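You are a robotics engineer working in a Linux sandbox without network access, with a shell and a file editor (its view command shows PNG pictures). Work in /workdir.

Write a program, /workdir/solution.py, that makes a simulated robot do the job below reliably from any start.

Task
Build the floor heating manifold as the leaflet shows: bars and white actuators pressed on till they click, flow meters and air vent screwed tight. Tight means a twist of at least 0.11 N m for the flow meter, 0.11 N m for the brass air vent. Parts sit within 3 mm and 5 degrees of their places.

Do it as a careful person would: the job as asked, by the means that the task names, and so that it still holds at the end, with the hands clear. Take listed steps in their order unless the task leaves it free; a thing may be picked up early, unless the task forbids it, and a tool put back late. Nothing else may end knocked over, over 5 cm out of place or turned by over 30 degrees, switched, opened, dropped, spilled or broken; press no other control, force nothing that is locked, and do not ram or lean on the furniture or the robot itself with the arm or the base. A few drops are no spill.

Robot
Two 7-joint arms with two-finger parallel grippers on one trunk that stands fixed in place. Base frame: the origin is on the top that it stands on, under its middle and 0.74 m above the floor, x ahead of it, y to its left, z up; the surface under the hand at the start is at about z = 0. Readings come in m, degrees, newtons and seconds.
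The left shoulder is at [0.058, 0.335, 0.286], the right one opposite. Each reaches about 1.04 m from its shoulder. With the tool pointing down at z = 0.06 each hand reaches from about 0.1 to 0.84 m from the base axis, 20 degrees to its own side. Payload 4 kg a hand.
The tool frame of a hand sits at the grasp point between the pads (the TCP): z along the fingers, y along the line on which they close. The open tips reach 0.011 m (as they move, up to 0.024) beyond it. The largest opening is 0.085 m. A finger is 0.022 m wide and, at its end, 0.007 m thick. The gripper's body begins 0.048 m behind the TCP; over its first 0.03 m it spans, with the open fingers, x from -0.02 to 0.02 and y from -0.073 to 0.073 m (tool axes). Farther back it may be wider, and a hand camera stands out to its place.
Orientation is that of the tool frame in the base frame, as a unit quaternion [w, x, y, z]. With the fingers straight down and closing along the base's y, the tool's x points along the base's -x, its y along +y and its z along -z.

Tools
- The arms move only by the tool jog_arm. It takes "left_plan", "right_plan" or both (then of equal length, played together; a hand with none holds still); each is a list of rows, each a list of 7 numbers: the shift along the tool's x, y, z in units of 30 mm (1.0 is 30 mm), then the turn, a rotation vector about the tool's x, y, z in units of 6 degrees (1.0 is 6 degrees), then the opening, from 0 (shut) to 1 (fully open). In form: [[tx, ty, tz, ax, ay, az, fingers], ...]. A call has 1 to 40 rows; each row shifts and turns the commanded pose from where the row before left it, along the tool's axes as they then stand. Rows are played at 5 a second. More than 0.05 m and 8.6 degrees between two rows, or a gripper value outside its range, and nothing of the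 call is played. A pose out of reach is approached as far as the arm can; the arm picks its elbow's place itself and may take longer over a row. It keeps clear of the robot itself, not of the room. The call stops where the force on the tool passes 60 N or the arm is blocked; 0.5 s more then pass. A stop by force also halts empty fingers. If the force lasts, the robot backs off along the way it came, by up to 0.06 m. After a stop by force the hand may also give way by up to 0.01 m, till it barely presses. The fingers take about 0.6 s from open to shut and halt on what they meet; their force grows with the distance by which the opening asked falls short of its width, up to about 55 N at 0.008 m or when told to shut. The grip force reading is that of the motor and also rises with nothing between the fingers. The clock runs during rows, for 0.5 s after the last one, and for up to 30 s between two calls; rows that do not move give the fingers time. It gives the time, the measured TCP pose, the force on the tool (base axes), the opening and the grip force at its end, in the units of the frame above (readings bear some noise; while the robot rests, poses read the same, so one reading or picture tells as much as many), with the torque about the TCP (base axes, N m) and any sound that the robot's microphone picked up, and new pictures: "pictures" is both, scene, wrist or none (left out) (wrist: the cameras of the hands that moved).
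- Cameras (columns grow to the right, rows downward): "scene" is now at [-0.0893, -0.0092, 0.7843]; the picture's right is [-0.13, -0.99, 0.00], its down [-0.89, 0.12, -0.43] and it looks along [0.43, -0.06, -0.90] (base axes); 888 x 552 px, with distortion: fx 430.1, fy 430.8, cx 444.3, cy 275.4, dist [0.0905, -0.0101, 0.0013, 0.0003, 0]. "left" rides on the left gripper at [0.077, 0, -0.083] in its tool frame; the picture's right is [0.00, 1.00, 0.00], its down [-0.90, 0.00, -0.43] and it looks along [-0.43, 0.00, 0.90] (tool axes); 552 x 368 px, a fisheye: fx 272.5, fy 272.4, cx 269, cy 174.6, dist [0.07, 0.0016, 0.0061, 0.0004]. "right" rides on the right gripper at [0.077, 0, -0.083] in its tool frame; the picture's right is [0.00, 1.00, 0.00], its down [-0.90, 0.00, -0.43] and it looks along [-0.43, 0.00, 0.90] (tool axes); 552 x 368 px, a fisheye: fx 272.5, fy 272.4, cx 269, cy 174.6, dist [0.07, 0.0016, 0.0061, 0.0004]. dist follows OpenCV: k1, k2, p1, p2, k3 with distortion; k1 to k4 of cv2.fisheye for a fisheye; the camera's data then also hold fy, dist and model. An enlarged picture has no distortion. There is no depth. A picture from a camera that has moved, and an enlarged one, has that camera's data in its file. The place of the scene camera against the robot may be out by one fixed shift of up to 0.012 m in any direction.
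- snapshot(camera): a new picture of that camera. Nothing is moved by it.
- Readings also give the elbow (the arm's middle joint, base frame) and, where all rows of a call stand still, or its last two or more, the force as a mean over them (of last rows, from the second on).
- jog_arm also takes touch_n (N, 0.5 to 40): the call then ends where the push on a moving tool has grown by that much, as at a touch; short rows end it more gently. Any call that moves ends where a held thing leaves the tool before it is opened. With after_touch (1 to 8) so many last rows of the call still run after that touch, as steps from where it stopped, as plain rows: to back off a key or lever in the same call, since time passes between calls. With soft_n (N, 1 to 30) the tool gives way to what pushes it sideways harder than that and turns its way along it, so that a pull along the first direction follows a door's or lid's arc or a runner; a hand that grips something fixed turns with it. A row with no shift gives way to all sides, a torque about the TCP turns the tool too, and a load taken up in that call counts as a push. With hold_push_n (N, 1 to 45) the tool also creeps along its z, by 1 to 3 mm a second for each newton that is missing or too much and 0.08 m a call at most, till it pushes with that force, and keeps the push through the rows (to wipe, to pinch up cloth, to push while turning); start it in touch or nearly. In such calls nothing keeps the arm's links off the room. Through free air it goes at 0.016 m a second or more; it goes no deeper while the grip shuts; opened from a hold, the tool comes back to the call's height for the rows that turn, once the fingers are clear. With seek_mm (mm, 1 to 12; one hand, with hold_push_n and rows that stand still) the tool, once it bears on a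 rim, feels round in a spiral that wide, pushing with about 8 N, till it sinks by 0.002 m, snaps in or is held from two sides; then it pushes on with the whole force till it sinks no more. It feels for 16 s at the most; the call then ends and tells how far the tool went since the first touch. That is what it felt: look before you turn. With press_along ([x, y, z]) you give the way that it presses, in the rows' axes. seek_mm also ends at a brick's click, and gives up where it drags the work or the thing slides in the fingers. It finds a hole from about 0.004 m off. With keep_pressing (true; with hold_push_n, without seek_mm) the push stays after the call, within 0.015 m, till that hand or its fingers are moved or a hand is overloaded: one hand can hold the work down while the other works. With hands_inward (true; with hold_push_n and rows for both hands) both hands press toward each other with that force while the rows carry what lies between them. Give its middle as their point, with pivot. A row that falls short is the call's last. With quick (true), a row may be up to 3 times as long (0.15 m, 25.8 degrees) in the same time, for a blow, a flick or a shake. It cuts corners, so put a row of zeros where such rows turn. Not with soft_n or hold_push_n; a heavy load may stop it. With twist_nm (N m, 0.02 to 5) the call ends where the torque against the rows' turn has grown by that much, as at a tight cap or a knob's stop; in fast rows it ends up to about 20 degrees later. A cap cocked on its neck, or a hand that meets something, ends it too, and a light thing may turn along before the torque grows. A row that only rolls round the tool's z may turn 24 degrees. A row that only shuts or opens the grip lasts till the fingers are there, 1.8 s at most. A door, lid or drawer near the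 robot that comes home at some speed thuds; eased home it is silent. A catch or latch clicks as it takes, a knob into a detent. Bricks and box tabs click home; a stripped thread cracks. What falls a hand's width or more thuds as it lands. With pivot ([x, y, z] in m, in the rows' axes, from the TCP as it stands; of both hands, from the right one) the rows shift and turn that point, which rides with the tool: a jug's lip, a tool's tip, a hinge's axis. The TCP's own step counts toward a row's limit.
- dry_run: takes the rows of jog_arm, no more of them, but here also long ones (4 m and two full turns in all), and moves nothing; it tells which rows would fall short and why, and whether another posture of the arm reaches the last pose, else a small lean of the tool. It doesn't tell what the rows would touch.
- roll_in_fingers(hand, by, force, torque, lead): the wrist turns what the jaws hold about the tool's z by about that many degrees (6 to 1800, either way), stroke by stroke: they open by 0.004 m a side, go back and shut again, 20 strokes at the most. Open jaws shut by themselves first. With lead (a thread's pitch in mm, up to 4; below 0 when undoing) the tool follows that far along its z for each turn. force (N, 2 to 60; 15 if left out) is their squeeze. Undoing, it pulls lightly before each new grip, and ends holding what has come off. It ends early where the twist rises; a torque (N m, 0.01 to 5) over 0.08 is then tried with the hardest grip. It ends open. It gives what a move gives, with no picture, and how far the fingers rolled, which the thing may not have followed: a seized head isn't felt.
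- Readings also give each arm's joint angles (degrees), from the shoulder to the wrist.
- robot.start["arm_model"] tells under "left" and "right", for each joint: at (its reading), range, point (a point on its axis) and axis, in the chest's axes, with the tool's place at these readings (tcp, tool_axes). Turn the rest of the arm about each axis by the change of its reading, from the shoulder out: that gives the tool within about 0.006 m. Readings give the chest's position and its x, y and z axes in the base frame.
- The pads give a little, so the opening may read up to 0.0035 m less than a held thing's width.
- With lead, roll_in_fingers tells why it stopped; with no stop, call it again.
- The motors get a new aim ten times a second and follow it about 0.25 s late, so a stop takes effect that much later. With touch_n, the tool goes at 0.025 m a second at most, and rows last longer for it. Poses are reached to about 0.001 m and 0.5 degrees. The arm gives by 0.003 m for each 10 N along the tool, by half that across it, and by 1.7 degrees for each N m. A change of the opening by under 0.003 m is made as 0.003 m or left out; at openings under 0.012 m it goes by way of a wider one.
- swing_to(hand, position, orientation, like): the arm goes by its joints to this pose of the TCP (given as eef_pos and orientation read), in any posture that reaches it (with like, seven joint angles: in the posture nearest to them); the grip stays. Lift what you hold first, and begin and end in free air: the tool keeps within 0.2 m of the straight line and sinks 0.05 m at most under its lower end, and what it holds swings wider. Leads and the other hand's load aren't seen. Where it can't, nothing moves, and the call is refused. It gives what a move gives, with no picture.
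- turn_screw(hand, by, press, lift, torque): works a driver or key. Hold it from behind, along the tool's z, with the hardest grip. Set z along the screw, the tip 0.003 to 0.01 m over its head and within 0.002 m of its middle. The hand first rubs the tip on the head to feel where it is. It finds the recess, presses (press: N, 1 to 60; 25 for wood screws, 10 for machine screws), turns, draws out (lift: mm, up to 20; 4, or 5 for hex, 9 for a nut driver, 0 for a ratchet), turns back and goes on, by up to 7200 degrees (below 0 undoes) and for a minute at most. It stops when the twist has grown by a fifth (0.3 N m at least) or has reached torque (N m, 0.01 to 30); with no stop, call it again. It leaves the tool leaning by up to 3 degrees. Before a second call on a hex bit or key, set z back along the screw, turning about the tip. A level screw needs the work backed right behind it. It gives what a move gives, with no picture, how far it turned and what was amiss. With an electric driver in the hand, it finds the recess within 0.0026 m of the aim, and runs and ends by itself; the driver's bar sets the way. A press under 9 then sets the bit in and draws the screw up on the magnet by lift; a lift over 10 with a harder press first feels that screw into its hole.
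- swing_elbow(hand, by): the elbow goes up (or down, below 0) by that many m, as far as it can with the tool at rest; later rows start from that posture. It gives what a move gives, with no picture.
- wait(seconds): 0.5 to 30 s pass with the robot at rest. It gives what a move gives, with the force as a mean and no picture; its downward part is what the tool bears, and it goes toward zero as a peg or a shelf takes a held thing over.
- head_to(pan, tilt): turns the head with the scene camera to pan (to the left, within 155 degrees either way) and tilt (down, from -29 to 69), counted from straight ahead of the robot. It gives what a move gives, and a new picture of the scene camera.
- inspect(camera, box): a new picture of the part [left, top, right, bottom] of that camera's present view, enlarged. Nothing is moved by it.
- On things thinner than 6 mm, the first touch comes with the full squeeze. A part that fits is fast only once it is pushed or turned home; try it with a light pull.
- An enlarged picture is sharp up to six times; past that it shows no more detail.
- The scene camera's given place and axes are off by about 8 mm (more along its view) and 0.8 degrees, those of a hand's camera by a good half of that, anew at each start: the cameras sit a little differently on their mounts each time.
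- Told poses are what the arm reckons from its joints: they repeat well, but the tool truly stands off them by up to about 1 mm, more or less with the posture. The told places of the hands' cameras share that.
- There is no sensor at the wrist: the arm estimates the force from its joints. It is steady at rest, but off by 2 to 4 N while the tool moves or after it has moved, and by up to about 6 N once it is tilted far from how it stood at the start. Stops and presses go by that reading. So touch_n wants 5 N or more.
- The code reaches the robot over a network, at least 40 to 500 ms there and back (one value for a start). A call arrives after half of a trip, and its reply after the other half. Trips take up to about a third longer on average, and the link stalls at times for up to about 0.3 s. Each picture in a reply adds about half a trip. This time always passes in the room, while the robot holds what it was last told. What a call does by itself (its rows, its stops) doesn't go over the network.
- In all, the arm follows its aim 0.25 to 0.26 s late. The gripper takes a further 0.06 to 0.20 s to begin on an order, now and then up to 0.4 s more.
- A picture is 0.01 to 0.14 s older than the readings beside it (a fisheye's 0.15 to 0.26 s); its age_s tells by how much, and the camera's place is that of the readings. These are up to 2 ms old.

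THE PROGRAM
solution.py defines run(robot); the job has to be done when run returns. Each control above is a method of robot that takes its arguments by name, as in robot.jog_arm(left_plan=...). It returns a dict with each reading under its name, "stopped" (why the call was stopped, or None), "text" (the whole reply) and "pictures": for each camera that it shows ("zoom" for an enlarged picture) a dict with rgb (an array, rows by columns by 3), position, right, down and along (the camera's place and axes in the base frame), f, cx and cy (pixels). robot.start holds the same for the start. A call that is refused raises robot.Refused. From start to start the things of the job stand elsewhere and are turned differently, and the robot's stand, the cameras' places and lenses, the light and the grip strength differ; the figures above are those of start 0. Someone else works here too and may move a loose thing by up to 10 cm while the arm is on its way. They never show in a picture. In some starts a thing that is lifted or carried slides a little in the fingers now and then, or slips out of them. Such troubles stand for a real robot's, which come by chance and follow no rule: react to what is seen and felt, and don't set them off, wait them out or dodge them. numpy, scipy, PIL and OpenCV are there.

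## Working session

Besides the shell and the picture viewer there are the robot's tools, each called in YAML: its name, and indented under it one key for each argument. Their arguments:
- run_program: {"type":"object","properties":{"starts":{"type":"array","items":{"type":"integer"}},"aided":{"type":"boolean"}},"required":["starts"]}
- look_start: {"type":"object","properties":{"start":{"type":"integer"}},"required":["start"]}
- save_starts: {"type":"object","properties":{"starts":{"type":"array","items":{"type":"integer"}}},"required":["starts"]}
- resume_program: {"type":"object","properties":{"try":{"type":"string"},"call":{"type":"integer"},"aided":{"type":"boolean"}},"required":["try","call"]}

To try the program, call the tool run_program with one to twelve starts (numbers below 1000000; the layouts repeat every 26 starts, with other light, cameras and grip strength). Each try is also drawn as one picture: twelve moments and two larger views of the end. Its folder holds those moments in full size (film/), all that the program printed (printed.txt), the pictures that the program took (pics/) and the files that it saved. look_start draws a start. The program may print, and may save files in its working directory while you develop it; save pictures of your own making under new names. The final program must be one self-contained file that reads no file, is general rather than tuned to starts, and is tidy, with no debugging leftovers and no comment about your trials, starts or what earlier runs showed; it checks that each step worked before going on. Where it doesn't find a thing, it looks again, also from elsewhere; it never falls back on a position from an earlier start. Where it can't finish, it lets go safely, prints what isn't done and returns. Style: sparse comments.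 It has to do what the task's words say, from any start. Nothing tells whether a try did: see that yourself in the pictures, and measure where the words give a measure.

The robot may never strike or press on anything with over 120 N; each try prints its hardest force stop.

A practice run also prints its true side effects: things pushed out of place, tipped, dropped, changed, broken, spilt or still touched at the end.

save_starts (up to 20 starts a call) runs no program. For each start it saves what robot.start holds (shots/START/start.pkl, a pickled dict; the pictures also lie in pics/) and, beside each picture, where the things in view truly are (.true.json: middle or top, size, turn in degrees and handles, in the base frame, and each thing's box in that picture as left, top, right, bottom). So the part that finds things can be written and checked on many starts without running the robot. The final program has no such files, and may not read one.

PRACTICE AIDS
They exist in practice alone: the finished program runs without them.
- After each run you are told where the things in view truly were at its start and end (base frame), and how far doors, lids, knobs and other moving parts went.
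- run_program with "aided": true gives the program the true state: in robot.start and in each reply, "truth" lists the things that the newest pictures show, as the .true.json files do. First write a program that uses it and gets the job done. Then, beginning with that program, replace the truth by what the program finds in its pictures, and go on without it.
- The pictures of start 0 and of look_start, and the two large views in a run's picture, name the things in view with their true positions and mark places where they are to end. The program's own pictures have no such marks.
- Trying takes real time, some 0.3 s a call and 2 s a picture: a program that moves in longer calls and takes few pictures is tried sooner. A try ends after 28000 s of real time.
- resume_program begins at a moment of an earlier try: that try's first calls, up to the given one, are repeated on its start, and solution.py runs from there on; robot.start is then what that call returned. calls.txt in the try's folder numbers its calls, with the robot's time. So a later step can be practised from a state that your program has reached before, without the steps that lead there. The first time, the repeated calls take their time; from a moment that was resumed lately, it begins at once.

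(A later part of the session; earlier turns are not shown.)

```bash
cd /workdir && wc -l dev/*.py && cat dev/build.sh
```

```text
    79 dev/base0.py
    97 dev/dims.py
    19 dev/dims2.py
    35 dev/dims3.py
    37 dev/dims4.py
    44 dev/exp1.py
    48 dev/exp2.py
    14 dev/exp3.py
    24 dev/exp4.py
    87 dev/explore.py
    90 dev/fake.py
    84 dev/hook.py
    16 dev/kin_check.py
    22 dev/lib.py
    12 dev/mklay.py
    89 dev/old_shapes.py
    67 dev/p1_geom.py
    94 dev/p2_arm.py
   230 dev/p3_shapes.py
   288 dev/p4_vision.py
   319 dev/p5_plan.py
   165 dev/p6_robot.py
   625 dev/p7_job.py
    35 dev/replay.py
     9 dev/t1.py
    18 dev/t2.py
    22 dev/t3.py
    31 dev/t4.py
    21 dev/tri.py
  2721 total
#!/bin/bash
cd /workdir/dev; cat p1_geom.py p2_arm.py p3_shapes.py p4_vision.py p5_plan.py p6_robot.py p7_job.py > ../solution.py
[ "$1" = final ] || cat hook.py >> ../solution.py
python3 -m py_compile ../solution.py && wc -l ../solution.py
```

```bash
cd /workdir && cat dev/p5_plan.py dev/p6_robot.py
```

```text
# ---------------------------------------------------------------- planning

TABLE = [Box(NONE, (-1500, 1500), (-1500, 1500), (-100, 0))], np.eye(4)
CLUTTER = TABLE[0], pose(0.045 * EZ)
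LEAFLET_HULL = [Box(NONE, (-6, 30), (-216, 216), (0, 303), LEAN), Box(NONE, (60, 200), (-216, 216), (0, 110)),
                Box(NONE, (115, 175), (-216, 216), (0, 240))]
LINK, SHARE, GIRTH = np.array([(1, u, 60 + 10 * (u > 0.9)) for u in np.linspace(0.15, 1, 9)]
                              + [(2, u, 52 + 6 * (u > 0.9)) for u in np.linspace(0.15, 1, 8)]
                              + [(3, u, 44) for u in (0.35, 0.7, 1)]).T
LINK = LINK.astype(int)
TRANSIT, TIGHT = 15 * MM, 1.5 * MM


def carried(poses, points):
    return points @ poses[:, :3, :3].transpose(0, 2, 1) + poses[:, None, :3, 3]


def clearance(points, radii, bodies, cap=0.03):
    """For each set of spheres, its least distance from the bodies, up to cap."""
    flat, radii = points.reshape(-1, 3), np.broadcast_to(radii, points.shape[:2]).ravel()
    least, slack = np.full(len(flat), cap), cap + radii.max(initial=0)
    for solids, T in bodies:
        centres, sizes = apply(T, [s.T[:3, 3] for s in solids]), np.array([[s.size] for s in solids]) + slack
        near = np.arange(len(flat))
        for k, (lo, hi) in enumerate(zip((centres - sizes).min(0), (centres + sizes).max(0))):
            near = near[(flat[near, k] > lo) & (flat[near, k] < hi)]
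        X = flat[near]
        for solid, centre, size in zip(solids, centres, sizes) if len(near) else ():
            close = ((X - centre) ** 2 @ np.ones(3)) < size ** 2
            if close.any():
                k = near[close]
                least[k] = np.minimum(least[k], solid.distance(apply(inverse(T @ solid.T), X[close])) - radii[k])
    return least.reshape(points.shape[:2]).min(1, initial=cap)


def from_segment(points, a, b):
    d = (b - a)[:, None]
    u = np.clip(((points - a[:, None]) * d).sum(2) / (d * d).sum(2), 0, 1)
    return np.linalg.norm(points - a[:, None] - u[..., None] * d, axis=2)


@functools.lru_cache(None)
def hand_points(width_mm):
    solids = hand_solids(width_mm)
    bulk, fingers = skin(solids[:6], 19 * MM), skin(solids[6:], 11.5 * MM)
    return np.vstack([bulk, fingers]), np.repeat([4 * MM, 0], [len(bulk), len(fingers)])


def hand_body(T, width):
    return hand_solids(round(width / MM)), T


def foot_body(arm):
    return [Round(ROBOT, 46.5, (0, 170), arm.shoulder * [1, 1, 0] / MM)], np.eye(4)


def arm_body(arm, q):
    J = arm.joints(np.array([q]))[0][0]
    return [*foot_body(arm)[0], *map(limb, [J[0] + 0.2 * EZ, *J[1:]], J[1:], (52, 62, 54, 45))], np.eye(4)


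def hand_gap(poses, width, bodies):
    points, radii = hand_points(round(width / MM))
    return clearance(carried(np.array(poses).reshape(-1, 4, 4), points), radii, bodies)


def shifted(poses, by):
    poses = np.array(poses)
    poses[..., :3, 3] += by
    return poses


class Mover:
    """Finds postures and routes for one arm among obstacles; load holds points of the carried thing in the tool's frame."""

    def __init__(self, arm, bodies, width, load=np.zeros((0, 3))):
        self.arm, self.bodies, self.width, self.load = arm, list(bodies), width, load

    def tool_gap(self, poses):
        """The gap round the hand and its load on a journey, which keeps above whatever may lie on the table."""
        bodies = [*self.bodies, CLUTTER]
        gaps = hand_gap(poses, self.width, bodies)
        return np.minimum(gaps, clearance(carried(poses, self.load), 0, bodies)) if len(self.load) else gaps

    def arm_gap(self, Q):
        J, T = self.arm.joints(Q)
        spheres = J[:, LINK] + SHARE[:, None] * (J[:, LINK + 1] - J[:, LINK])
        tool = carried(T, np.vstack([hand_points(round(self.width / MM))[0][::7], self.load[::5]]))
        own = [from_segment(tool, J[:, 0], J[:, 1]) - 0.055, from_segment(tool, J[:, 1], J[:, 2]) - 0.065,
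               from_segment(spheres[:, LINK > 1], J[:, 0], J[:, 1]) - 0.115]
        return np.minimum(clearance(spheres, GIRTH * MM, [*self.bodies, CLUTTER]), np.hstack(own).min(1))

    def gap(self, Q):
        return np.minimum(self.arm_gap(Q), self.tool_gap(self.arm.chain(Q)[2]))

    def follow(self, Q, poses):
        """Where the arm ends when the tool is led through these poses, and whether it gets there freely."""
        Q, fine = Q.copy(), np.ones(len(Q), bool)
        for goals in poses:
            if fine.any():
                Q[fine], reached = self.arm.track(Q[fine], goals[fine])
                fine[fine] = reached & (self.arm.room(Q[fine], [2, 2, 2, 2, 7, 2, 7]) > 0.5) & (self.arm_gap(Q[fine]) > 8 * MM)
        return Q, fine

    def ways_in(self, goals, costs, vias=None, roll=0, most=60):
        """Postures from which the tool can go to a goal by way of goal + each of its vias, and roll there:
        the goal's index, the posture at the first via and its cost."""
        goals, costs = np.array(goals).reshape(-1, 4, 4), np.array(costs, float)
        stations = np.zeros((1, len(goals), 3))
        if vias is not None:
            corners = np.concatenate([np.broadcast_to(vias, (len(goals), *np.shape(vias)[-2:])).transpose(1, 0, 2), stations])
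            stations = np.array([a + u * (b - a) for a, b in zip(corners, corners[1:]) for u in (0, 0.4, 0.75)] + [corners[-1]])
        path = np.array([shifted(goals, station) for station in stations])
        fine = self.tool_gap(path[0]) > TRANSIT
        for poses in path[:0:-1]:
            fine[fine] = hand_gap(poses[fine], self.width, [*self.bodies, TABLE]) > TIGHT
        found = [np.zeros(0, int)], [np.zeros((0, 7))], [np.zeros(0)]
        order = np.flatnonzero(fine)[np.argsort(costs[fine])]
        for batch in np.split(order, range(most, len(order), most)) if len(order) else ():
            index, Q, cost = self.arm.postures(goals[batch])
            index = batch[index]
            start, fine = self.follow(Q, path[::-2, index])
            fine &= self.follow(Q, [goals[index] @ turned(EZ, a) for a in range(30, roll + 1, 30)])[1]
            if fine.any():
                fine[fine] = self.arm_gap(start[fine]) > TRANSIT
            for pile, part in zip(found, (index, start, costs[index] + cost + (np.abs(start - Q).max(1, initial=0) / 50) ** 2)):
                pile.append(part[fine])
            if len(set(np.concatenate(found[0]))) > most / 4:
                break
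        return tuple(np.concatenate(pile) for pile in found)

    def clear(self, a, b, least):
        J = self.arm.joints(np.linspace(a, b, 7))[1]
        path = carried(J, np.array([[0.1, 0, -0.1], [0, 0, 0.02], [0, 0, -0.3], *self.load[::40]]))
        n = int(np.linalg.norm(np.diff(path, axis=0), axis=2).sum(0).max() / 0.015) + int(np.abs(b - a).max() / 10) + 2
        Q = np.linspace(a, b, n)
        return self.gap(Q[::4]).min() > least and self.gap(Q).min() > least

    def margin(self, a, b):
        """The gap to keep between two postures; one that is already close to something may keep that distance."""
        return min(0.8 * TRANSIT, self.gap(np.array([a, b])).min() - 1.5 * MM)

    def level(self, a, b, height, straight):
        """Waypoints from a to b that keep the hand and its load no higher than these ends, or that height, call for."""
        Q = np.linspace(a, b, int(np.abs(b - a).max() / 28) + 2)
        T = self.arm.chain(Q)[2]
        if straight:
            T[:, :3, 3] = np.linspace(T[0, :3, 3], T[-1, :3, 3], len(T))
        low = carried(T, np.vstack([hand_points(round(self.width / MM))[0], self.load]))[..., 2].min(1)
        lift = np.maximum(np.linspace(low[0], low[-1], len(T)), height) - low
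        Q, reached = self.arm.track(Q, shifted(T, lift[:, None] * EZ), 12)
        if not reached.all() or self.arm.room(Q[1:]).min() < 2.5:
            return None
        return [*Q[int(lift[0] < 5 * MM):len(Q) - int(lift[-1] < 5 * MM)], b]

    def route(self, a, b, height):
        """Free joint-space waypoints from a to b at that height, or None."""
        least = self.margin(a, b)
        for path in (self.level(a, b, height, straight) for straight in (True, False)) if height or len(self.load) else [[b]]:
            if path and all(self.clear(p, q, least) for p, q in zip([a, *path], path)):
                return path
        return None

    def detour(self, a, b):
        """Waypoints from a to b by two random trees of paths that grow till they meet, or None."""
        least, trees = self.margin(a, b), ([[a]], [[b]])
        lo, hi = np.maximum(np.minimum(a, b) - 50, self.arm.lo + 5), np.minimum(np.maximum(a, b) + 50, self.arm.hi - 5)

        def nearest(tree, q):
            return min(tree, key=lambda path: np.abs(path[-1] - q) @ [4, 4, 3, 3, 2, 2, 1])

        for k, aim in enumerate(RANDOM.uniform(lo, hi, (400, 7))):
            path = nearest(trees[k % 2], aim)
            q = path[-1] + (aim - path[-1]) * min(1, 35 / np.abs(aim - path[-1]).max())
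            if self.clear(path[-1], q, least):
                trees[k % 2].append([*path, q])
                rest = nearest(trees[1 - k % 2], q)
                if self.clear(q, rest[-1], least):
                    return [*path, q, *rest[::-1]][::-1 if k % 2 else 1][1:]
        return None

    def first_route(self, q, ways, chance=0, detours=2):
        """The goal's index and the waypoints for the best of the ranked ways in that a route leads to, or None.
        A load is carried as low as it can be."""
        tries = itertools.product(ways[:8] + ways[8::max(1, len(ways) // 8)], (0, 0.07, 0.1, 0.145, 0.21, 0.32))
        dread = 20 if len(self.load) else 0.1
        for (_, index, goal), height in sorted(tries, key=lambda pair: pair[0][0] + dread * pair[1] + chance * RANDOM.random()):
            if route := self.route(q, goal, height):
                return index, route
        for _, index, goal in ways[:detours]:
            if route := self.detour(q, goal):
                return index, route
        return None


def fitting_grasps(kind, spins):
    """Tool poses in the part's frame from which it can be pressed or screwed on, with their costs."""
    if kind.spins:
        reach = tips(kind.top_width)
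        return [(pose(EZ * (z * MM + reach), frame(-EZ, y)), (z - 28) / 3) for z in (28, 31, 34) for y in spins]
    return [(pose([x * MM, 0, 8 * MM], frame(-EZ, y)), abs(x + 4) / 25)
            for x in (-4, -16, 12, -24, 20, -32, 28) for y in (EY, -EY)]


def side_grasps(kind, T, spots):
    """Tool poses in the frame of a part that lies at T, across its long axis at these spots, with their costs."""
    if kind.spins:
        axis, depths = EZ, ((13, 0), (10, 0.1), (7.5, 0.4), (5, 1.5))
        ways = [(turn(EZ, roll) @ -unit(T[2, :3] * [1, 1, 0]), (roll / 20) ** 2) for roll in range(-36, 37, 12)]
    else:
        axis, depths = EX, ((11, 0), (8, 0.5), (5, 1.5))
        ways = [(-EY * np.sign(T[2, 1]), 0)]
    grasps = []
    for (way, a), pitch, flip, (b, spot), (depth, c) in itertools.product(ways, range(-45, 46, 15), (1, -1), enumerate(spots), depths):
        z = way * np.cos(np.radians(pitch)) + axis * np.sin(np.radians(pitch))
        G = pose(axis * spot * MM + (depth * MM - tips(kind.width)) * z, frame(z, flip * np.cross(way, axis)))
        end_on = max(0, abs(G[2, :3] @ [-0.6, 0, 0.8]) - 0.7) / 0.2
        grasps.append((G, a + 0.4 * b + c + (pitch / 28) ** 2 + kind.spins * (0.4 * (G[2, 0] > 0) + end_on ** 2)))
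    return grasps


def end_grasps(kind, T):
    """Tool poses in the frame of a round part that lies at T, with a finger at each of its ends, and their costs."""
    grasps = []
    for roll, flip, aside, (depth, c) in itertools.product(range(-48, 49, 12), (1, -1), (0, -4, 4), ((11, 0), (7.5, 0.3), (4.5, 1))):
        R = frame(turn(EZ, roll) @ -unit(T[2, :3] * [1, 1, 0]), flip * EZ)
        G = pose(kind.middle + R @ [aside * MM, 0, depth * MM - tips(2 * kind.middle[2])], R)
        grasps.append((G, c + (roll / 30) ** 2 + abs(aside) / 6))
    return grasps


def roomy_grasps(kind, T, grasps, width, bodies):
    """Those grasps of the part at T that leave the fingers room: tool pose, width, opening and cost."""
    poses, costs = T @ np.array([G for G, _ in grasps]), np.array([cost for _, cost in grasps])
    keep = (hand_gap(poses, width, [TABLE]) > 2.2 * MM) & (poses[:, 2, 2] < -0.55)
    if not kind.spins:
        keep &= hand_gap(poses, width + 4 * MM, [(kind.solids, T)]) > 1.2 * MM
    poses, costs, best = poses[keep], costs[keep], {}
    for play, extra in ((20, 0), (12, 0.3), (7, 1.2)):
        opening = width + play * MM
        gaps = np.minimum(hand_gap(poses, opening, bodies), hand_gap(poses, width, bodies))
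        for G, gap_, cost in zip(poses, gaps, costs + extra + 5 * (1 - np.minimum(gaps / (7 * MM), 1)) ** 2):
            key = tuple(np.round(G[:3, :3], 2).ravel()), 0 if kind.spins else round((inverse(T) @ G)[0, 3], 2)
            if gap_ > TIGHT and cost < best.get(key, [np.inf])[-1]:
                best[key] = G, width, opening, cost
    return sorted(best.values(), key=lambda choice: choice[-1])


def handy_grasps(kind, T, bodies):
    """Grasps from which the part can be fitted, at once or after a handover."""
    if T[2, 2] > 0.75:
        grasps = fitting_grasps(kind, [turn(EZ, a) @ EY for a in range(0, 360, 30)])
        return roomy_grasps(kind, T, grasps, kind.top_width, bodies)
    found = []
    for G, width, opening, cost in roomy_grasps(kind, T, side_grasps(kind, T, (12, 8) if kind.spins else (-25, 25)), kind.width, bodies)[:36]:
        found += [(G, width, opening, cost + extra) for _, extra in takings(kind, inverse(G) @ T)[:1]]
    return found


def spare_grasps(kind, T, bodies):
    """Grasps that only serve to lay the part in a better place."""
    if T[2, 2] > 0.75:
        return []
    if kind.spins:
        ways = [(end_grasps(kind, T), 2 * kind.middle[2]), (side_grasps(kind, T, (24, 12)), kind.width), (side_grasps(kind, T, [38]), kind.top_width)]
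    else:
        ways = [(side_grasps(kind, T, (-25, 25, -70, 75)), kind.width)]
    return [(*choice, cost + 5) for grasps, width in ways for *choice, cost in roomy_grasps(kind, T, grasps, width, bodies)]


def takings(kind, held):
    """Fitting grasps (in the giver's tool frame) that the other hand can take of a part held at that pose, with costs."""
    across = held[1, :3]
    found = []
    for G, cost in fitting_grasps(kind, [across, -across]):
        B = held @ G
        coming = shifted([B] * 4, -B[:3, 2] * np.array([[0], [0.012], [0.03], [0.06]]))
        leaving = shifted([B] * 4, EZ * np.array([[0], [0.012], [0.03], [0.06]]))
        giver = hand_body(np.eye(4), kind.width)
        room = min(hand_gap(coming, kind.top_width + 16 * MM, [giver]).min(), hand_gap(B, kind.top_width, [giver])[0],
                   hand_gap(leaving, kind.top_width, [hand_body(np.eye(4), kind.width + 14 * MM)]).min())
        if room > 2.5 * MM:
            found.append((B, cost + 3 * (1 - min(room / (8 * MM if kind.spins else 16 * MM), 1)) ** 2))
    return sorted(found, key=lambda item: item[1])


def layings(kind, held, width):
    """Tool poses that lay the held part on the table at the origin, as near to a resting pose as they can, with costs."""
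    found = []
    for tilt in range(-45, 46, 3):
        G = pose(R=frame(-EZ, EY)) @ turned(EY, tilt)
        up = (G @ held)[2, :3]
        off = min(abs(angle(up, EZ) - angle(rest[2, :3], EZ)) if kind.spins else angle(up, rest[2, :3]) for rest in kind.rests)
        part, fingers = apply(G @ held, kind.skin)[:, 2].min(), apply(G, hand_points(round(width / MM))[0])[:, 2].min() - 3 * MM
        place = -apply(G @ held, kind.middle) * [1, 1, 0] - min(part, fingers) * EZ
        found.append((shifted(G, place), off / 6 + (tilt / 35) ** 2 + max(0, part - fingers) / (3 * MM)))
    return sorted(found, key=lambda item: item[1])[:8:3]


def meetings(B, towards, places):
    """Poses of the giver's tool for a handover to a tool at B (in its frame), with costs; towards is the taker's side."""
    own = pose(R=frame(EZ + B[:3, 2], EZ - B[:3, 2]))
    found = []
    for (place, cost), heading, lean in itertools.product(places, (0, -25, 25), (0, -15, 15)):
        R = turn(EZ, heading) @ turn(EX, lean) @ frame(-EZ, towards * EY)
        found.append((pose(place, R) @ inverse(own), cost + (heading / 50) ** 2 + (lean / 30) ** 2))
    return found


def viewpoints(target, mount, distance):
    """Tool poses that aim the hand's camera at the target, with the tool's lean (degrees) and heading."""
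    found = []
    for lean, side in [(0, 0), *itertools.product((20, 38), range(0, 360, 60))]:
        for heading in range(0, 360, 45):
            R = turn(turn(EZ, side) @ EY, lean) @ turn(EZ, heading) @ frame(-EZ, -EY) @ turn(EY, 12)
            found.append((pose(target - distance * R @ turn(EY, -12) @ EZ - R @ mount, R), lean, heading))
    return found


# ---------------------------------------------------------------- the robot

class Trouble(Exception):
    """A step did not work out; the job may try it again."""


class Dropped(Trouble):
    def __init__(self, kind, place):
        super().__init__(f'the {kind.name} slipped out of the fingers')
        self.kind, self.place = kind, place


class Link:
    """Passes calls to the robot, keeps its latest readings and notes when a click is heard."""

    def __init__(self, robot):
        self.robot, self.state, self.clicked = robot, dict(robot.start), False

    def call(self, name, **args):
        try:
            reply = getattr(self.robot, name)(**args)
        except self.robot.Refused as refusal:
            raise Trouble(f'{name} was refused: {refusal}') from None
        self.state.update(reply)
        heard = str(reply.get('heard'))
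        self.clicked = 'snap' in heard or self.clicked and 'pop' not in heard
        return reply


def between(A, B, step, degrees=7):
    """Evenly spaced poses from A (left out) to B."""
    distance, swing = gap(A, B)
    n = int(max(distance / step, swing / degrees)) + 1
    spin = rotvec(A[:3, :3].T @ B[:3, :3])
    return [pose(A[:3, 3] + u * (B[:3, 3] - A[:3, 3]), A[:3, :3] @ rotation(u * spin)) for u in np.arange(1, n + 1) / n]


class Hand:
    """One arm with its gripper and its camera. kind and held tell what it holds and where, in the tool's frame;
    trail lists the places that lead back out of a tight spot."""

    def __init__(self, link, side):
        self.link, self.side, self.sign = link, side, 1 if side == 'left' else -1
        self.arm = Arm(link.state['arm_model'][side], pose(link.state['chest position']))
        self.lens = View(link.state['pictures'][side])
        self.mount, self.correction = inverse(self.T) @ self.lens.T, np.eye(4)
        self.opening, self.kind, self.held, self.grip, self.home, self.trail = 0.085, None, None, 0, None, []

    def reading(self, name):
        return np.array(self.link.state[f'{self.side}_{name}'], float)

    @property
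    def T(self):
        return pose(self.reading('eef_pos'), Rotation.from_quat(np.roll(self.reading('orientation'), -1)).as_matrix())

    @property
    def q(self):
        return self.reading('joint angles')

    @property
    def width(self):
        return float(np.clip(self.reading('grip_width'), 0, 0.085))

    def load(self):
        return [(self.kind.solids, self.T @ self.held)] if self.kind else []

    def bodies(self, q=None):
        return [arm_body(self.arm, self.q if q is None else q), hand_body(self.T if q is None else self.arm.fk(q), self.width)]

    def effort(self, Q):
        """The cost of going to these postures, which is higher with a load."""
        return np.abs(Q - self.q).max(1, initial=0) / (80 if self.kind else 300)

    def check_load(self):
        if self.kind and self.opening == 0 and self.width < min(self.grip - 3 * MM, self.kind.top_width - 4 * MM):
            kind, self.kind = self.kind, None
            raise Dropped(kind, apply(self.T @ self.held, kind.middle))

    def play(self, poses, **options):
        """Leads the tool through the poses, a row for each, and gives the last reply."""
        poses, reply = [self.T, *poses], {}
        steps = [inverse(A) @ B for A, B in zip(poses, poses[1:])]
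        rows = [[*(S[:3, 3] / 0.03).round(6).tolist(), *(np.degrees(rotvec(S)) / 6).round(6).tolist(), self.opening / 0.085]
                for S in steps]
        while rows and not reply.get('stopped'):
            reply, rows = self.link.call('jog_arm', **{f'{self.side}_plan': rows[:40]}, **options), rows[40:]
        self.check_load()
        return reply

    def line(self, goal, step=0.02):
        for _ in range(3):
            stopped = self.play(between(self.T, goal, step))['stopped']
            if stopped or gap(self.T, goal)[0] < 1.8 * MM:
                break
        if stopped or gap(self.T, goal)[0] > 5 * MM:
            raise Trouble(f'the {self.side} hand did not get through: {stopped or "out of reach"}')

    def touch(self, goal, force):
        """Goes slowly towards the goal, and tells whether it met something on the way."""
        return bool(self.play(between(self.T, goal, 3 * MM), touch_n=force)['stopped'])

    def hold(self, force, **options):
        """Presses straight down with that force."""
        rows = [[0] * 6 + [self.opening / 0.085]] * 10
        return self.link.call('jog_arm', **{f'{self.side}_plan': rows}, hold_push_n=force, press_along=(-self.T[2, :3]).tolist(), **options)

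    def fingers(self, opening):
        self.opening = float(np.clip(opening, 0, 0.085))
        self.play([self.T])

    def take(self, kind, held, width):
        self.fingers(0)
        if not width - 5 * MM < self.width < width + 4 * MM:
            raise Trouble(f'the fingers shut to {self.width / MM:.0f} mm on the {kind.name}')
        self.kind, self.held, self.grip = kind, held, self.width

    def let_go(self, play):
        self.kind = None
        self.fingers(self.width + play)

    def mark(self, by=0):
        self.trail.append(self.T[:3, 3] + by)

    def back_out(self):
        while self.trail:
            self.line(pose(self.trail.pop(), self.T[:3, :3]))

    def swing_to(self, T, q):
        orientation = np.roll(Rotation.from_matrix(T[:3, :3]).as_quat(), 1)
        return self.link.call('swing_to', hand=self.side, position=T[:3, 3].tolist(), orientation=orientation.tolist(), like=q.tolist())

    def relax(self):
        """Makes the measured pose the commanded one, which pressing leaves deeper and aside."""
        with contextlib.suppress(Trouble):
            self.swing_to(self.T, self.q)

    def swing(self, q, tries=2):
        """Goes to the posture along a straight line of joint angles."""
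        for goal in np.linspace(self.q, q, int(np.abs(q - self.q).max() / 70) + 2)[1:]:
            try:
                reply = self.swing_to(self.arm.fk(goal), goal)
            except Trouble:
                if not tries:
                    raise
                self.swing((self.q + goal) / 2, tries - 1)
                self.swing(goal, tries - 1)
                continue
            self.check_load()
            if reply['stopped']:
                raise Trouble(f'the {self.side} arm was stopped: {reply["stopped"]}')

    def picture(self, target=None, radius=0):
        """The whole view of the hand's camera, or the part round the target, enlarged; placed by the tool's reading."""
        if target is None:
            picture = self.link.call('snapshot', camera=self.side)['pictures'][self.side]
        else:
            camera = self.T @ self.mount @ self.correction
            ring = frame(target - camera[:3, 3], camera[:3, 1])[:, :2].T * radius
            uv = self.lens.project(target + np.vstack([ring, -ring]), camera)
            side = int(np.clip(np.ptp(uv, axis=0).max(), 60, min(self.lens.shape)))
            corner = np.clip(uv.mean(0) - side / 2, 0, np.array(self.lens.shape[::-1]) - side).astype(int)
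            picture = self.link.call('inspect', camera=self.side, box=[*corner.tolist(), *(corner + side).tolist()])['pictures']['zoom']
        return dict(picture, position=self.T[:3, 3] - frame(picture['along'], picture['down']) @ inverse(self.mount)[:3, 3])
```

```bash
cd /workdir && sed -n 1,330p dev/p7_job.py
```

```text
# ---------------------------------------------------------------- the work place

class Thing:
    """A loose part as last seen; close tells that a hand's camera saw it from near by."""

    def __init__(self, kind, T, score, close):
        self.kind, self.T, self.score, self.close = kind, T, score, close

    @property
    def middle(self):
        return apply(self.T, self.kind.middle)

    @property
    def upright(self):
        return self.T[2, 2] > 0.75

    @property
    def body(self):
        return self.kind.solids, self.T

    def overlaps(self, bodies):
        core = self.kind.middle + 0.6 * (self.kind.skin - self.kind.middle)
        return clearance(apply(self.T, core)[None], 0, bodies)[0] < 0


class Bench:
    """What is known of the work place, and the ways to look at it and to move about in it."""

    def __init__(self, robot):
        self.link = Link(robot)
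        self.hands = [Hand(self.link, side) for side in ('left', 'right')]
        self.scene_correction = np.eye(4)
        self.edge = self.leaflet = self.board = self.lost = None
        self.fitted, self.loose = [], []
        self.attempt = 0

    def other(self, hand):
        return self.hands[hand is self.hands[0]]

    @property
    def middle(self):
        """The y of the table's middle."""
        return self.edge - 0.625 if self.edge else self.board[1, 3]

    def mast(self):
        return mast_solids(self.link.state['head pan, tilt'][0]), np.eye(4)

    def manifold(self):
        return [] if self.board is None else [(BOARD.solids, self.board), *((kind.solids, self.board @ seat) for kind, seat in self.fitted)]

    def obstacles(self, without=None):
        wall = max((self.edge or 0) / MM + 60, 435)
        room = [Box(NONE, (680, 1000), (-1500, 1500), (0, 1500)), Box(NONE, (-1000, 1000), (wall, wall + 400), (0, 1500)),
                Box(NONE, (-220, 0), (-90, 90), (520, 900))]
        if self.leaflet is None:
            room.append(Box(NONE, (400, 700), (-700, 450), (0, 280)))
        leaflet = [] if self.leaflet is None else [(LEAFLET_HULL, self.leaflet)]
        return [(room, np.eye(4)), self.mast(), *leaflet, *self.manifold(), *(thing.body for thing in self.loose if thing is not without)]

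    def mover(self, hand, width=None, without=None, beside=None):
        """A planner for this hand, with the other one where it is, or as given."""
        other = self.other(hand)
        beside = [*other.bodies(), *other.load()] if beside is None else beside
        load = apply(hand.held, hand.kind.skin) if hand.kind else np.zeros((0, 3))
        return Mover(hand.arm, [*self.obstacles(without), *beside], hand.width if width is None else width, load)

    def aside(self, hand):
        """The bodies of the other arm when it is parked."""
        other = self.other(hand)
        return other.bodies(other.home)

    def ranked(self, hand, ways):
        """The ways in, as cost, goal index and posture, the best first; chance varies the choice after a failure."""
        index, Q, cost = ways
        cost = cost + hand.effort(Q) + 0.7 * self.attempt * RANDOM.random(index.max(initial=0) + 1)[index]
        return [(cost[k], index[k], Q[k]) for k in np.argsort(cost)]

    def travel(self, hand, ways):
        """Takes the arm to the best of the ranked postures that it finds a route to, and gives its goal's index."""
        found = self.mover(hand).first_route(hand.q, ways, 0.1 * self.attempt)
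        if not found:
            raise Trouble(f'no way was found for the {hand.side} hand')
        for waypoint in found[1]:
            hand.swing(waypoint)
        return found[0]

    def park(self, hand):
        if hand.home is None:
            goals = [pose([0.4, 0.32 * hand.sign, 0.66], frame(EX - EZ, -EY) @ turn(EZ, roll)) for roll in (0, -45, 45, -90, 90, 180)]
            self.travel(hand, self.ranked(hand, self.mover(hand).ways_in(goals, range(len(goals)))))
            hand.home = hand.q
        elif np.abs(hand.q - hand.home).max() > 20 or gap(hand.T, hand.arm.fk(hand.home))[0] > 0.02:
            self.travel(hand, [(0, 0, hand.home)])

    def view(self, hand=None, target=None, radius=0):
        """A new view from a hand's camera, or else from the scene camera."""
        picture = hand.picture(target, radius) if hand else self.link.call('snapshot', camera='scene')['pictures']['scene']
        robot = [self.mast()]
        for each in self.hands:
            arm, gripper = each.bodies()
            robot += [arm, (gripper[0][:2] + gripper[0][6:], gripper[1]) if each is hand else gripper]
        view = View(picture, hand.correction if hand else self.scene_correction, robot)
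        if self.board is not None:
            view.tell_brass_from([(BOARD.solids[:1], self.board)])
        return view

    def go_and_see(self, target, distance, hands=None, lean=0, heading=None):
        """Aims a hand's camera at the target from that far, and gives that hand."""
        screens = [self.mast(), *self.manifold()[1:], *([(LEAFLET.solids, self.leaflet)] if self.leaflet is not None else [])]
        plans = []
        for hand in hands or self.hands:
            poses, leans, headings = map(np.array, zip(*viewpoints(target, hand.mount[:3, 3], distance)))
            costs = np.abs(leans - lean) / 25 + (0 if heading is None else np.abs((headings - heading + 180) % 360 - 180) / 15)
            eyes = carried(poses, hand.mount[None, :3, 3])[:, 0]
            costs += 4 * (cast(screens, target + 0.02 * EZ, unit(eyes - target))[0] < distance)
            mover = self.mover(hand, beside=self.aside(hand))
            if ways := self.ranked(hand, mover.ways_in(poses, costs, most=30)):
                plans.append((ways[0][0] + 2 * np.linalg.norm(hand.arm.shoulder - target), hand, mover, ways))
        for _, hand, mover, ways in sorted(plans, key=lambda plan: plan[0]):
            if mover.first_route(hand.q, ways, detours=0):
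                self.park(self.other(hand))
                self.travel(hand, ways)
                return hand
        raise Trouble('there is no way to look there')

    def on_table(self, point):
        return -0.12 < point[0] < 0.72 and (self.edge is None or self.edge - 1.27 < point[1] < self.edge + 0.02)

    def spot(self, view, kind, hidden):
        """Everything in the view that may be of this kind, the likeliest first."""
        found = []
        for colour, at in kind.spots:
            for uv in blobs(view, colour, apply(kind.rests[0], at)[2], kind.area, hidden)[:8]:
                point = view.at_height(uv, 0.03)
                if self.on_table(point):
                    on_board = kind in PARTS and (np.abs(apply(inverse(self.board), point)[:2]) < [0.095, 0.15]).all()
                    score, T = recognise(view, kind, colour, at, uv, 0.012 * on_board)
                    if T is not None:
                        found.append(Thing(kind, T, score, view.pixel(point) < 0.75 * MM + kind.size / 400))
        return sorted(found, key=lambda thing: -thing.score)

    def observe(self, view):
        """Brings the list of loose parts up to date with the view."""
        fixed = [*self.manifold(), (LEAFLET.solids, self.leaflet), *(body for hand in self.hands for body in hand.load())]
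        hidden = view.cover([*view.robot, *fixed[1:], (BOARD.solids[3:], self.board)], 2 * MM)
        unseen = [thing for thing in self.loose if rate(view, thing.kind, thing.T, fixed)[1] < 0.7]
        hidden |= view.cover([thing.body for thing in unseen if thing.close], 3 * MM)
        seen = []
        for group in ((RED_BAR, BLUE_BAR), (METER,), (ACTUATOR, VENT)):
            wanted = [kind for kind in group if self.missing(kind)]
            for thing in sorted((thing for kind in wanted for thing in self.spot(view, kind, hidden)), key=lambda thing: -thing.score):
                least = max(LEAST[thing.kind], (0.4 - 0.02 * self.attempt) * thing.close)
                if thing.score > least and not thing.overlaps([*fixed, *(other.body for other in seen)]):
                    thing.close &= rate(view, thing.kind, thing.T)[1] > 0.7
                    seen.append(thing)
            hidden |= view.cover([thing.body for thing in seen], 3 * MM)
        self.loose = seen + [thing for thing in unseen if not thing.overlaps([other.body for other in seen])]

    def missing(self, kind):
        return sum(each is kind for each, _ in STEPS) - sum(each is kind for each, _ in self.fitted)

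    def survey_room(self, view):
        self.edge = left_edge(view) or self.edge
        hidden = view.cover(view.robot, 0)
        for kind, name in ((BOARD, 'board'), (LEAFLET, 'leaflet')):
            found = self.spot(view, kind, hidden)
            if found and found[0].score > LEAST[kind]:
                setattr(self, name, found[0].T)

    def calibrate(self, hand, doubt):
        """Works out how the hand's camera truly sits, and the board's place (known to doubt mm), from four sides."""
        views = []
        for heading, distance in ((0, 0.33), (90, 0.21), (180, 0.21), (-90, 0.33)):
            middle = apply(self.board, BOARD.middle)
            self.go_and_see(middle, distance, [hand], 20, heading)
            views.append(self.view(hand, middle, 0.56 * distance))
            if len(views) == 1 and doubt > 3:
                self.board = search(views[0], BOARD, [self.board], grid(30, 2), 2 * MM)[0][1]
            self.board = fit(views, BOARD, self.board, [doubt, doubt, 0, 0, 0, doubt / 5], [12, 9, 6, 4, 2.5, 1.5, 1], lens=[4, 4, 4, 0.5, 0.5, 0.5])
            hand.correction = inverse(views[0].told) @ views[0].T
        if min(rate(view, BOARD, self.board)[0] for view in views) < LEAST[BOARD]:
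            raise Trouble(f'the views of the {hand.side} camera do not agree on the board')

    def set_up(self):
        self.edge = left_edge(self.view())
        for hand in self.hands:
            hand.line(shifted(hand.T, max(0, 0.41 - hand.T[2, 3]) * EZ))
        for hand in self.hands:
            self.park(hand)
        self.link.call('head_to', pan=0, tilt=62)
        scene = self.view()
        self.survey_room(scene)
        if self.board is None or self.leaflet is None:
            raise Trouble('the board or the leaflet is not to be seen')
        for hand, doubt in zip(self.hands, (10, 1)):
            self.calibrate(hand, doubt)
        self.park(self.hands[1])
        scene = self.view()
        fit([scene], BOARD, self.board, np.zeros(6), [20, 14, 10, 6, 4, 3], lens=[8, 8, 8, 0.6, 0.6, 0.6])
        self.scene_correction = inverse(scene.told) @ scene.T
        self.survey_leaflet(scene)
        self.observe(scene)

    def survey_leaflet(self, view):
        found = self.spot(view, LEAFLET, view.cover(view.robot, 0))
        if found and found[0].score > LEAST[LEAFLET]:
            self.leaflet = found[0].T

    def look_over(self):
        for hand in self.hands:
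            self.park(hand)
        self.observe(self.view())

    def near(self, kind, point, distance):
        return [thing for thing in self.loose if thing.kind is kind and np.linalg.norm(thing.middle - point) < distance]

    def look_at(self, place, distance):
        with contextlib.suppress(Trouble):
            self.observe(self.view(self.go_and_see(place, distance)))

    def confirm(self, thing, heading):
        """The part as it is seen from near by, or None if it is not there."""
        self.loose.remove(thing)
        hand = self.go_and_see(thing.middle, 0.2 + thing.kind.size, heading=heading)
        for radius in (0.06, 0.14):
            self.observe(self.view(hand, thing.middle, thing.kind.size + radius))
            if near := [each for each in self.near(thing.kind, thing.middle, radius + 0.04) if each.close]:
                return min(near, key=lambda each: np.linalg.norm(each.middle - thing.middle))
        return None

    def find(self, kind):
        """A loose part of that kind, freshly seen from near by. It looks from ever more places till there is one."""
        if self.lost is not None:
            known, place, self.lost = [thing.middle for thing in self.loose], self.lost * [1, 1, 0], None
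            self.look_at(place, 0.33)
            for thing in self.loose:
                thing.score += all(np.linalg.norm(thing.middle - point) > 0.02 for point in known)
        places = [(0.25, -0.5), (0.25, 0.5), (0.1, -0.25), (0.1, 0.25), (0.3, 0), (0.5, -0.45), (0.5, 0.4), (0, -0.5), (0, 0.5)]
        for place in [None, *places, None, None]:
            for heading in (None, *RANDOM.uniform(0, 360, 3)):
                if things := [thing for thing in self.loose if thing.kind is kind]:
                    thing = max(things, key=lambda thing: thing.score + 0.15 * thing.close + 0.2 * self.attempt * RANDOM.random())
                    if thing := self.confirm(thing, heading):
                        return thing
            if place is None:
                self.look_over()
            else:
                self.look_at(np.array([place[0], self.middle + place[1], 0]), 0.4)
        raise Trouble(f'no {kind.name} is to be found')


# ---------------------------------------------------------------- the job

def seat(row, along, height):
    return pose([row * 0.047, -along * MM, height * MM], turn(EZ, -90))


STEPS = [(RED_BAR, seat(1, 0, 51)), (BLUE_BAR, seat(-1, 0, 51)), *((METER, seat(1, x, 66.5)) for x in (-50, 0, 50)),
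         (VENT, seat(1, 102, 66.5)), *((ACTUATOR, seat(-1, x, 66)) for x in (-50, 0, 50))]
LEAST = {BOARD: 0.33, LEAFLET: 0.3, RED_BAR: 0.45, BLUE_BAR: 0.45, METER: 0.42, VENT: 0.45, ACTUATOR: 0.25}
SCREWED = (METER, VENT)
HOVER = 0.035
REST = {RED_BAR: 1.5, BLUE_BAR: 1.5, METER: 7.5, VENT: 7.5, ACTUATOR: 2}


def from_above(goals):
    """The vias of a way in that comes along the fingers and ends straight down."""
    return np.array([[0.035 * EZ - 0.075 * G[:3, 2], 0.03 * EZ] for G in goals])


class Job(Bench):
    """Of the part of the present step: whether it has been at its seat, how far it was rolled there, and whether it came tight."""

    at_seat, rolled, tight = False, 0, False

    def holder(self):
        return next((hand for hand in self.hands if hand.kind), None)

    def check_held(self, hand, more=()):
        """Measures where the part sits in the fingers, with the hand's own camera and any further views."""
        kind, tool = hand.kind, hand.T
        T, axes = tool @ hand.held, tool[:3, :3]
        views = [self.view(hand, apply(T, kind.middle), kind.size + 0.045), *more]
        pivot, down = tool @ pose(EZ * (tips(hand.width) - 0.012)), unit(axes[2, 1] * axes[:, 1] - EZ)
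        tilts = range(-64, 65, 4) if more else range(-16, 17, 4)
        slid = [pivot @ turned(EY, tilt) @ inverse(pivot) @ shifted(T, by * MM * down) for tilt in tilts for by in (0, 6)]
        starts = [T]
        for view in views:
            offsets = grid(7.5, 1.5, unit(np.cross(axes[:, 1], pivot[:3, 3] - view.eye)), axes[:, 1] / 6)
            starts += [start for _, start in search(view, kind, slid, offsets, 1.5 * MM, view.robot, best=1)]
        kept = fit(views, kind, T, [1.2, 0.6, 1.2, 0.4, 1.5, 0.4], [2.5, 1.5, 1, 0.8], axes=axes)

        def merit(found):
            # Seen from its end, a part has few edges to bear it out.
            edges = [sum(len(outline(kind.solids, each, view.eye, kind.step)[0]) for view in views) for each in (found, T)]
            score = np.mean([rate(view, kind, found)[0] for view in views]) * min(1, edges[0] / edges[1]) ** 0.7
            return score - 0.25 * min(apart(kind, found, T) / kind.size, 0.5) + 0.03 * (found is kept)

        T = max([kept, *(fit(views, kind, start, [4, 0.7, 4, 0.5, 4, 0.5], [4, 3, 2, 1.2, 0.8], axes=axes) for start in starts)], key=merit)
        if merit(T) < 0.15:
            raise Trouble(f'the {kind.name} cannot be made out in the fingers')
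        hand.held = inverse(tool) @ T
        return views[0]

    def approach(self, hand, thing, grasp, vias):
        """Goes in by the vias, following the part with the camera."""
        for via in vias:
            hand.line(shifted(thing.T @ grasp, via))
            hand.mark()
            view = self.view(hand, thing.middle, thing.kind.size + 0.03)
            T = fit([view], thing.kind, thing.T, [3, 3, 0, 0, 0, 3], [5, 3, 2, 1.2], self.manifold())
            if rate(view, thing.kind, T, self.manifold())[0] < 0.7 * LEAST[thing.kind] or apart(thing.kind, T, thing.T) > 8 * MM:
                thing.close = False
                raise Trouble(f'the {thing.kind.name} is not where it was')
            thing.T = T

    def plan_grip(self, thing, choices, roll, fitters):
        """For each hand and opening that allow some of the choices: the cost, the hand, these choices and their ways in."""
        plans = []
        for hand, opening in itertools.product(self.hands, {choice[2] for choice in choices}):
            some = [choice for choice in choices if choice[2] == opening]
            goals, costs = [choice[0] for choice in some], [choice[3] for choice in some]
            mover = self.mover(hand, opening, thing, self.aside(hand))
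            if ways := self.ranked(hand, mover.ways_in(goals, costs, from_above(goals), roll)):
                detour = 0 if (hand if thing.upright else self.other(hand)) in fitters else 5
                plans.append((ways[0][0] + np.linalg.norm(hand.arm.shoulder - thing.middle) + detour, hand, some, ways))
        return plans
```

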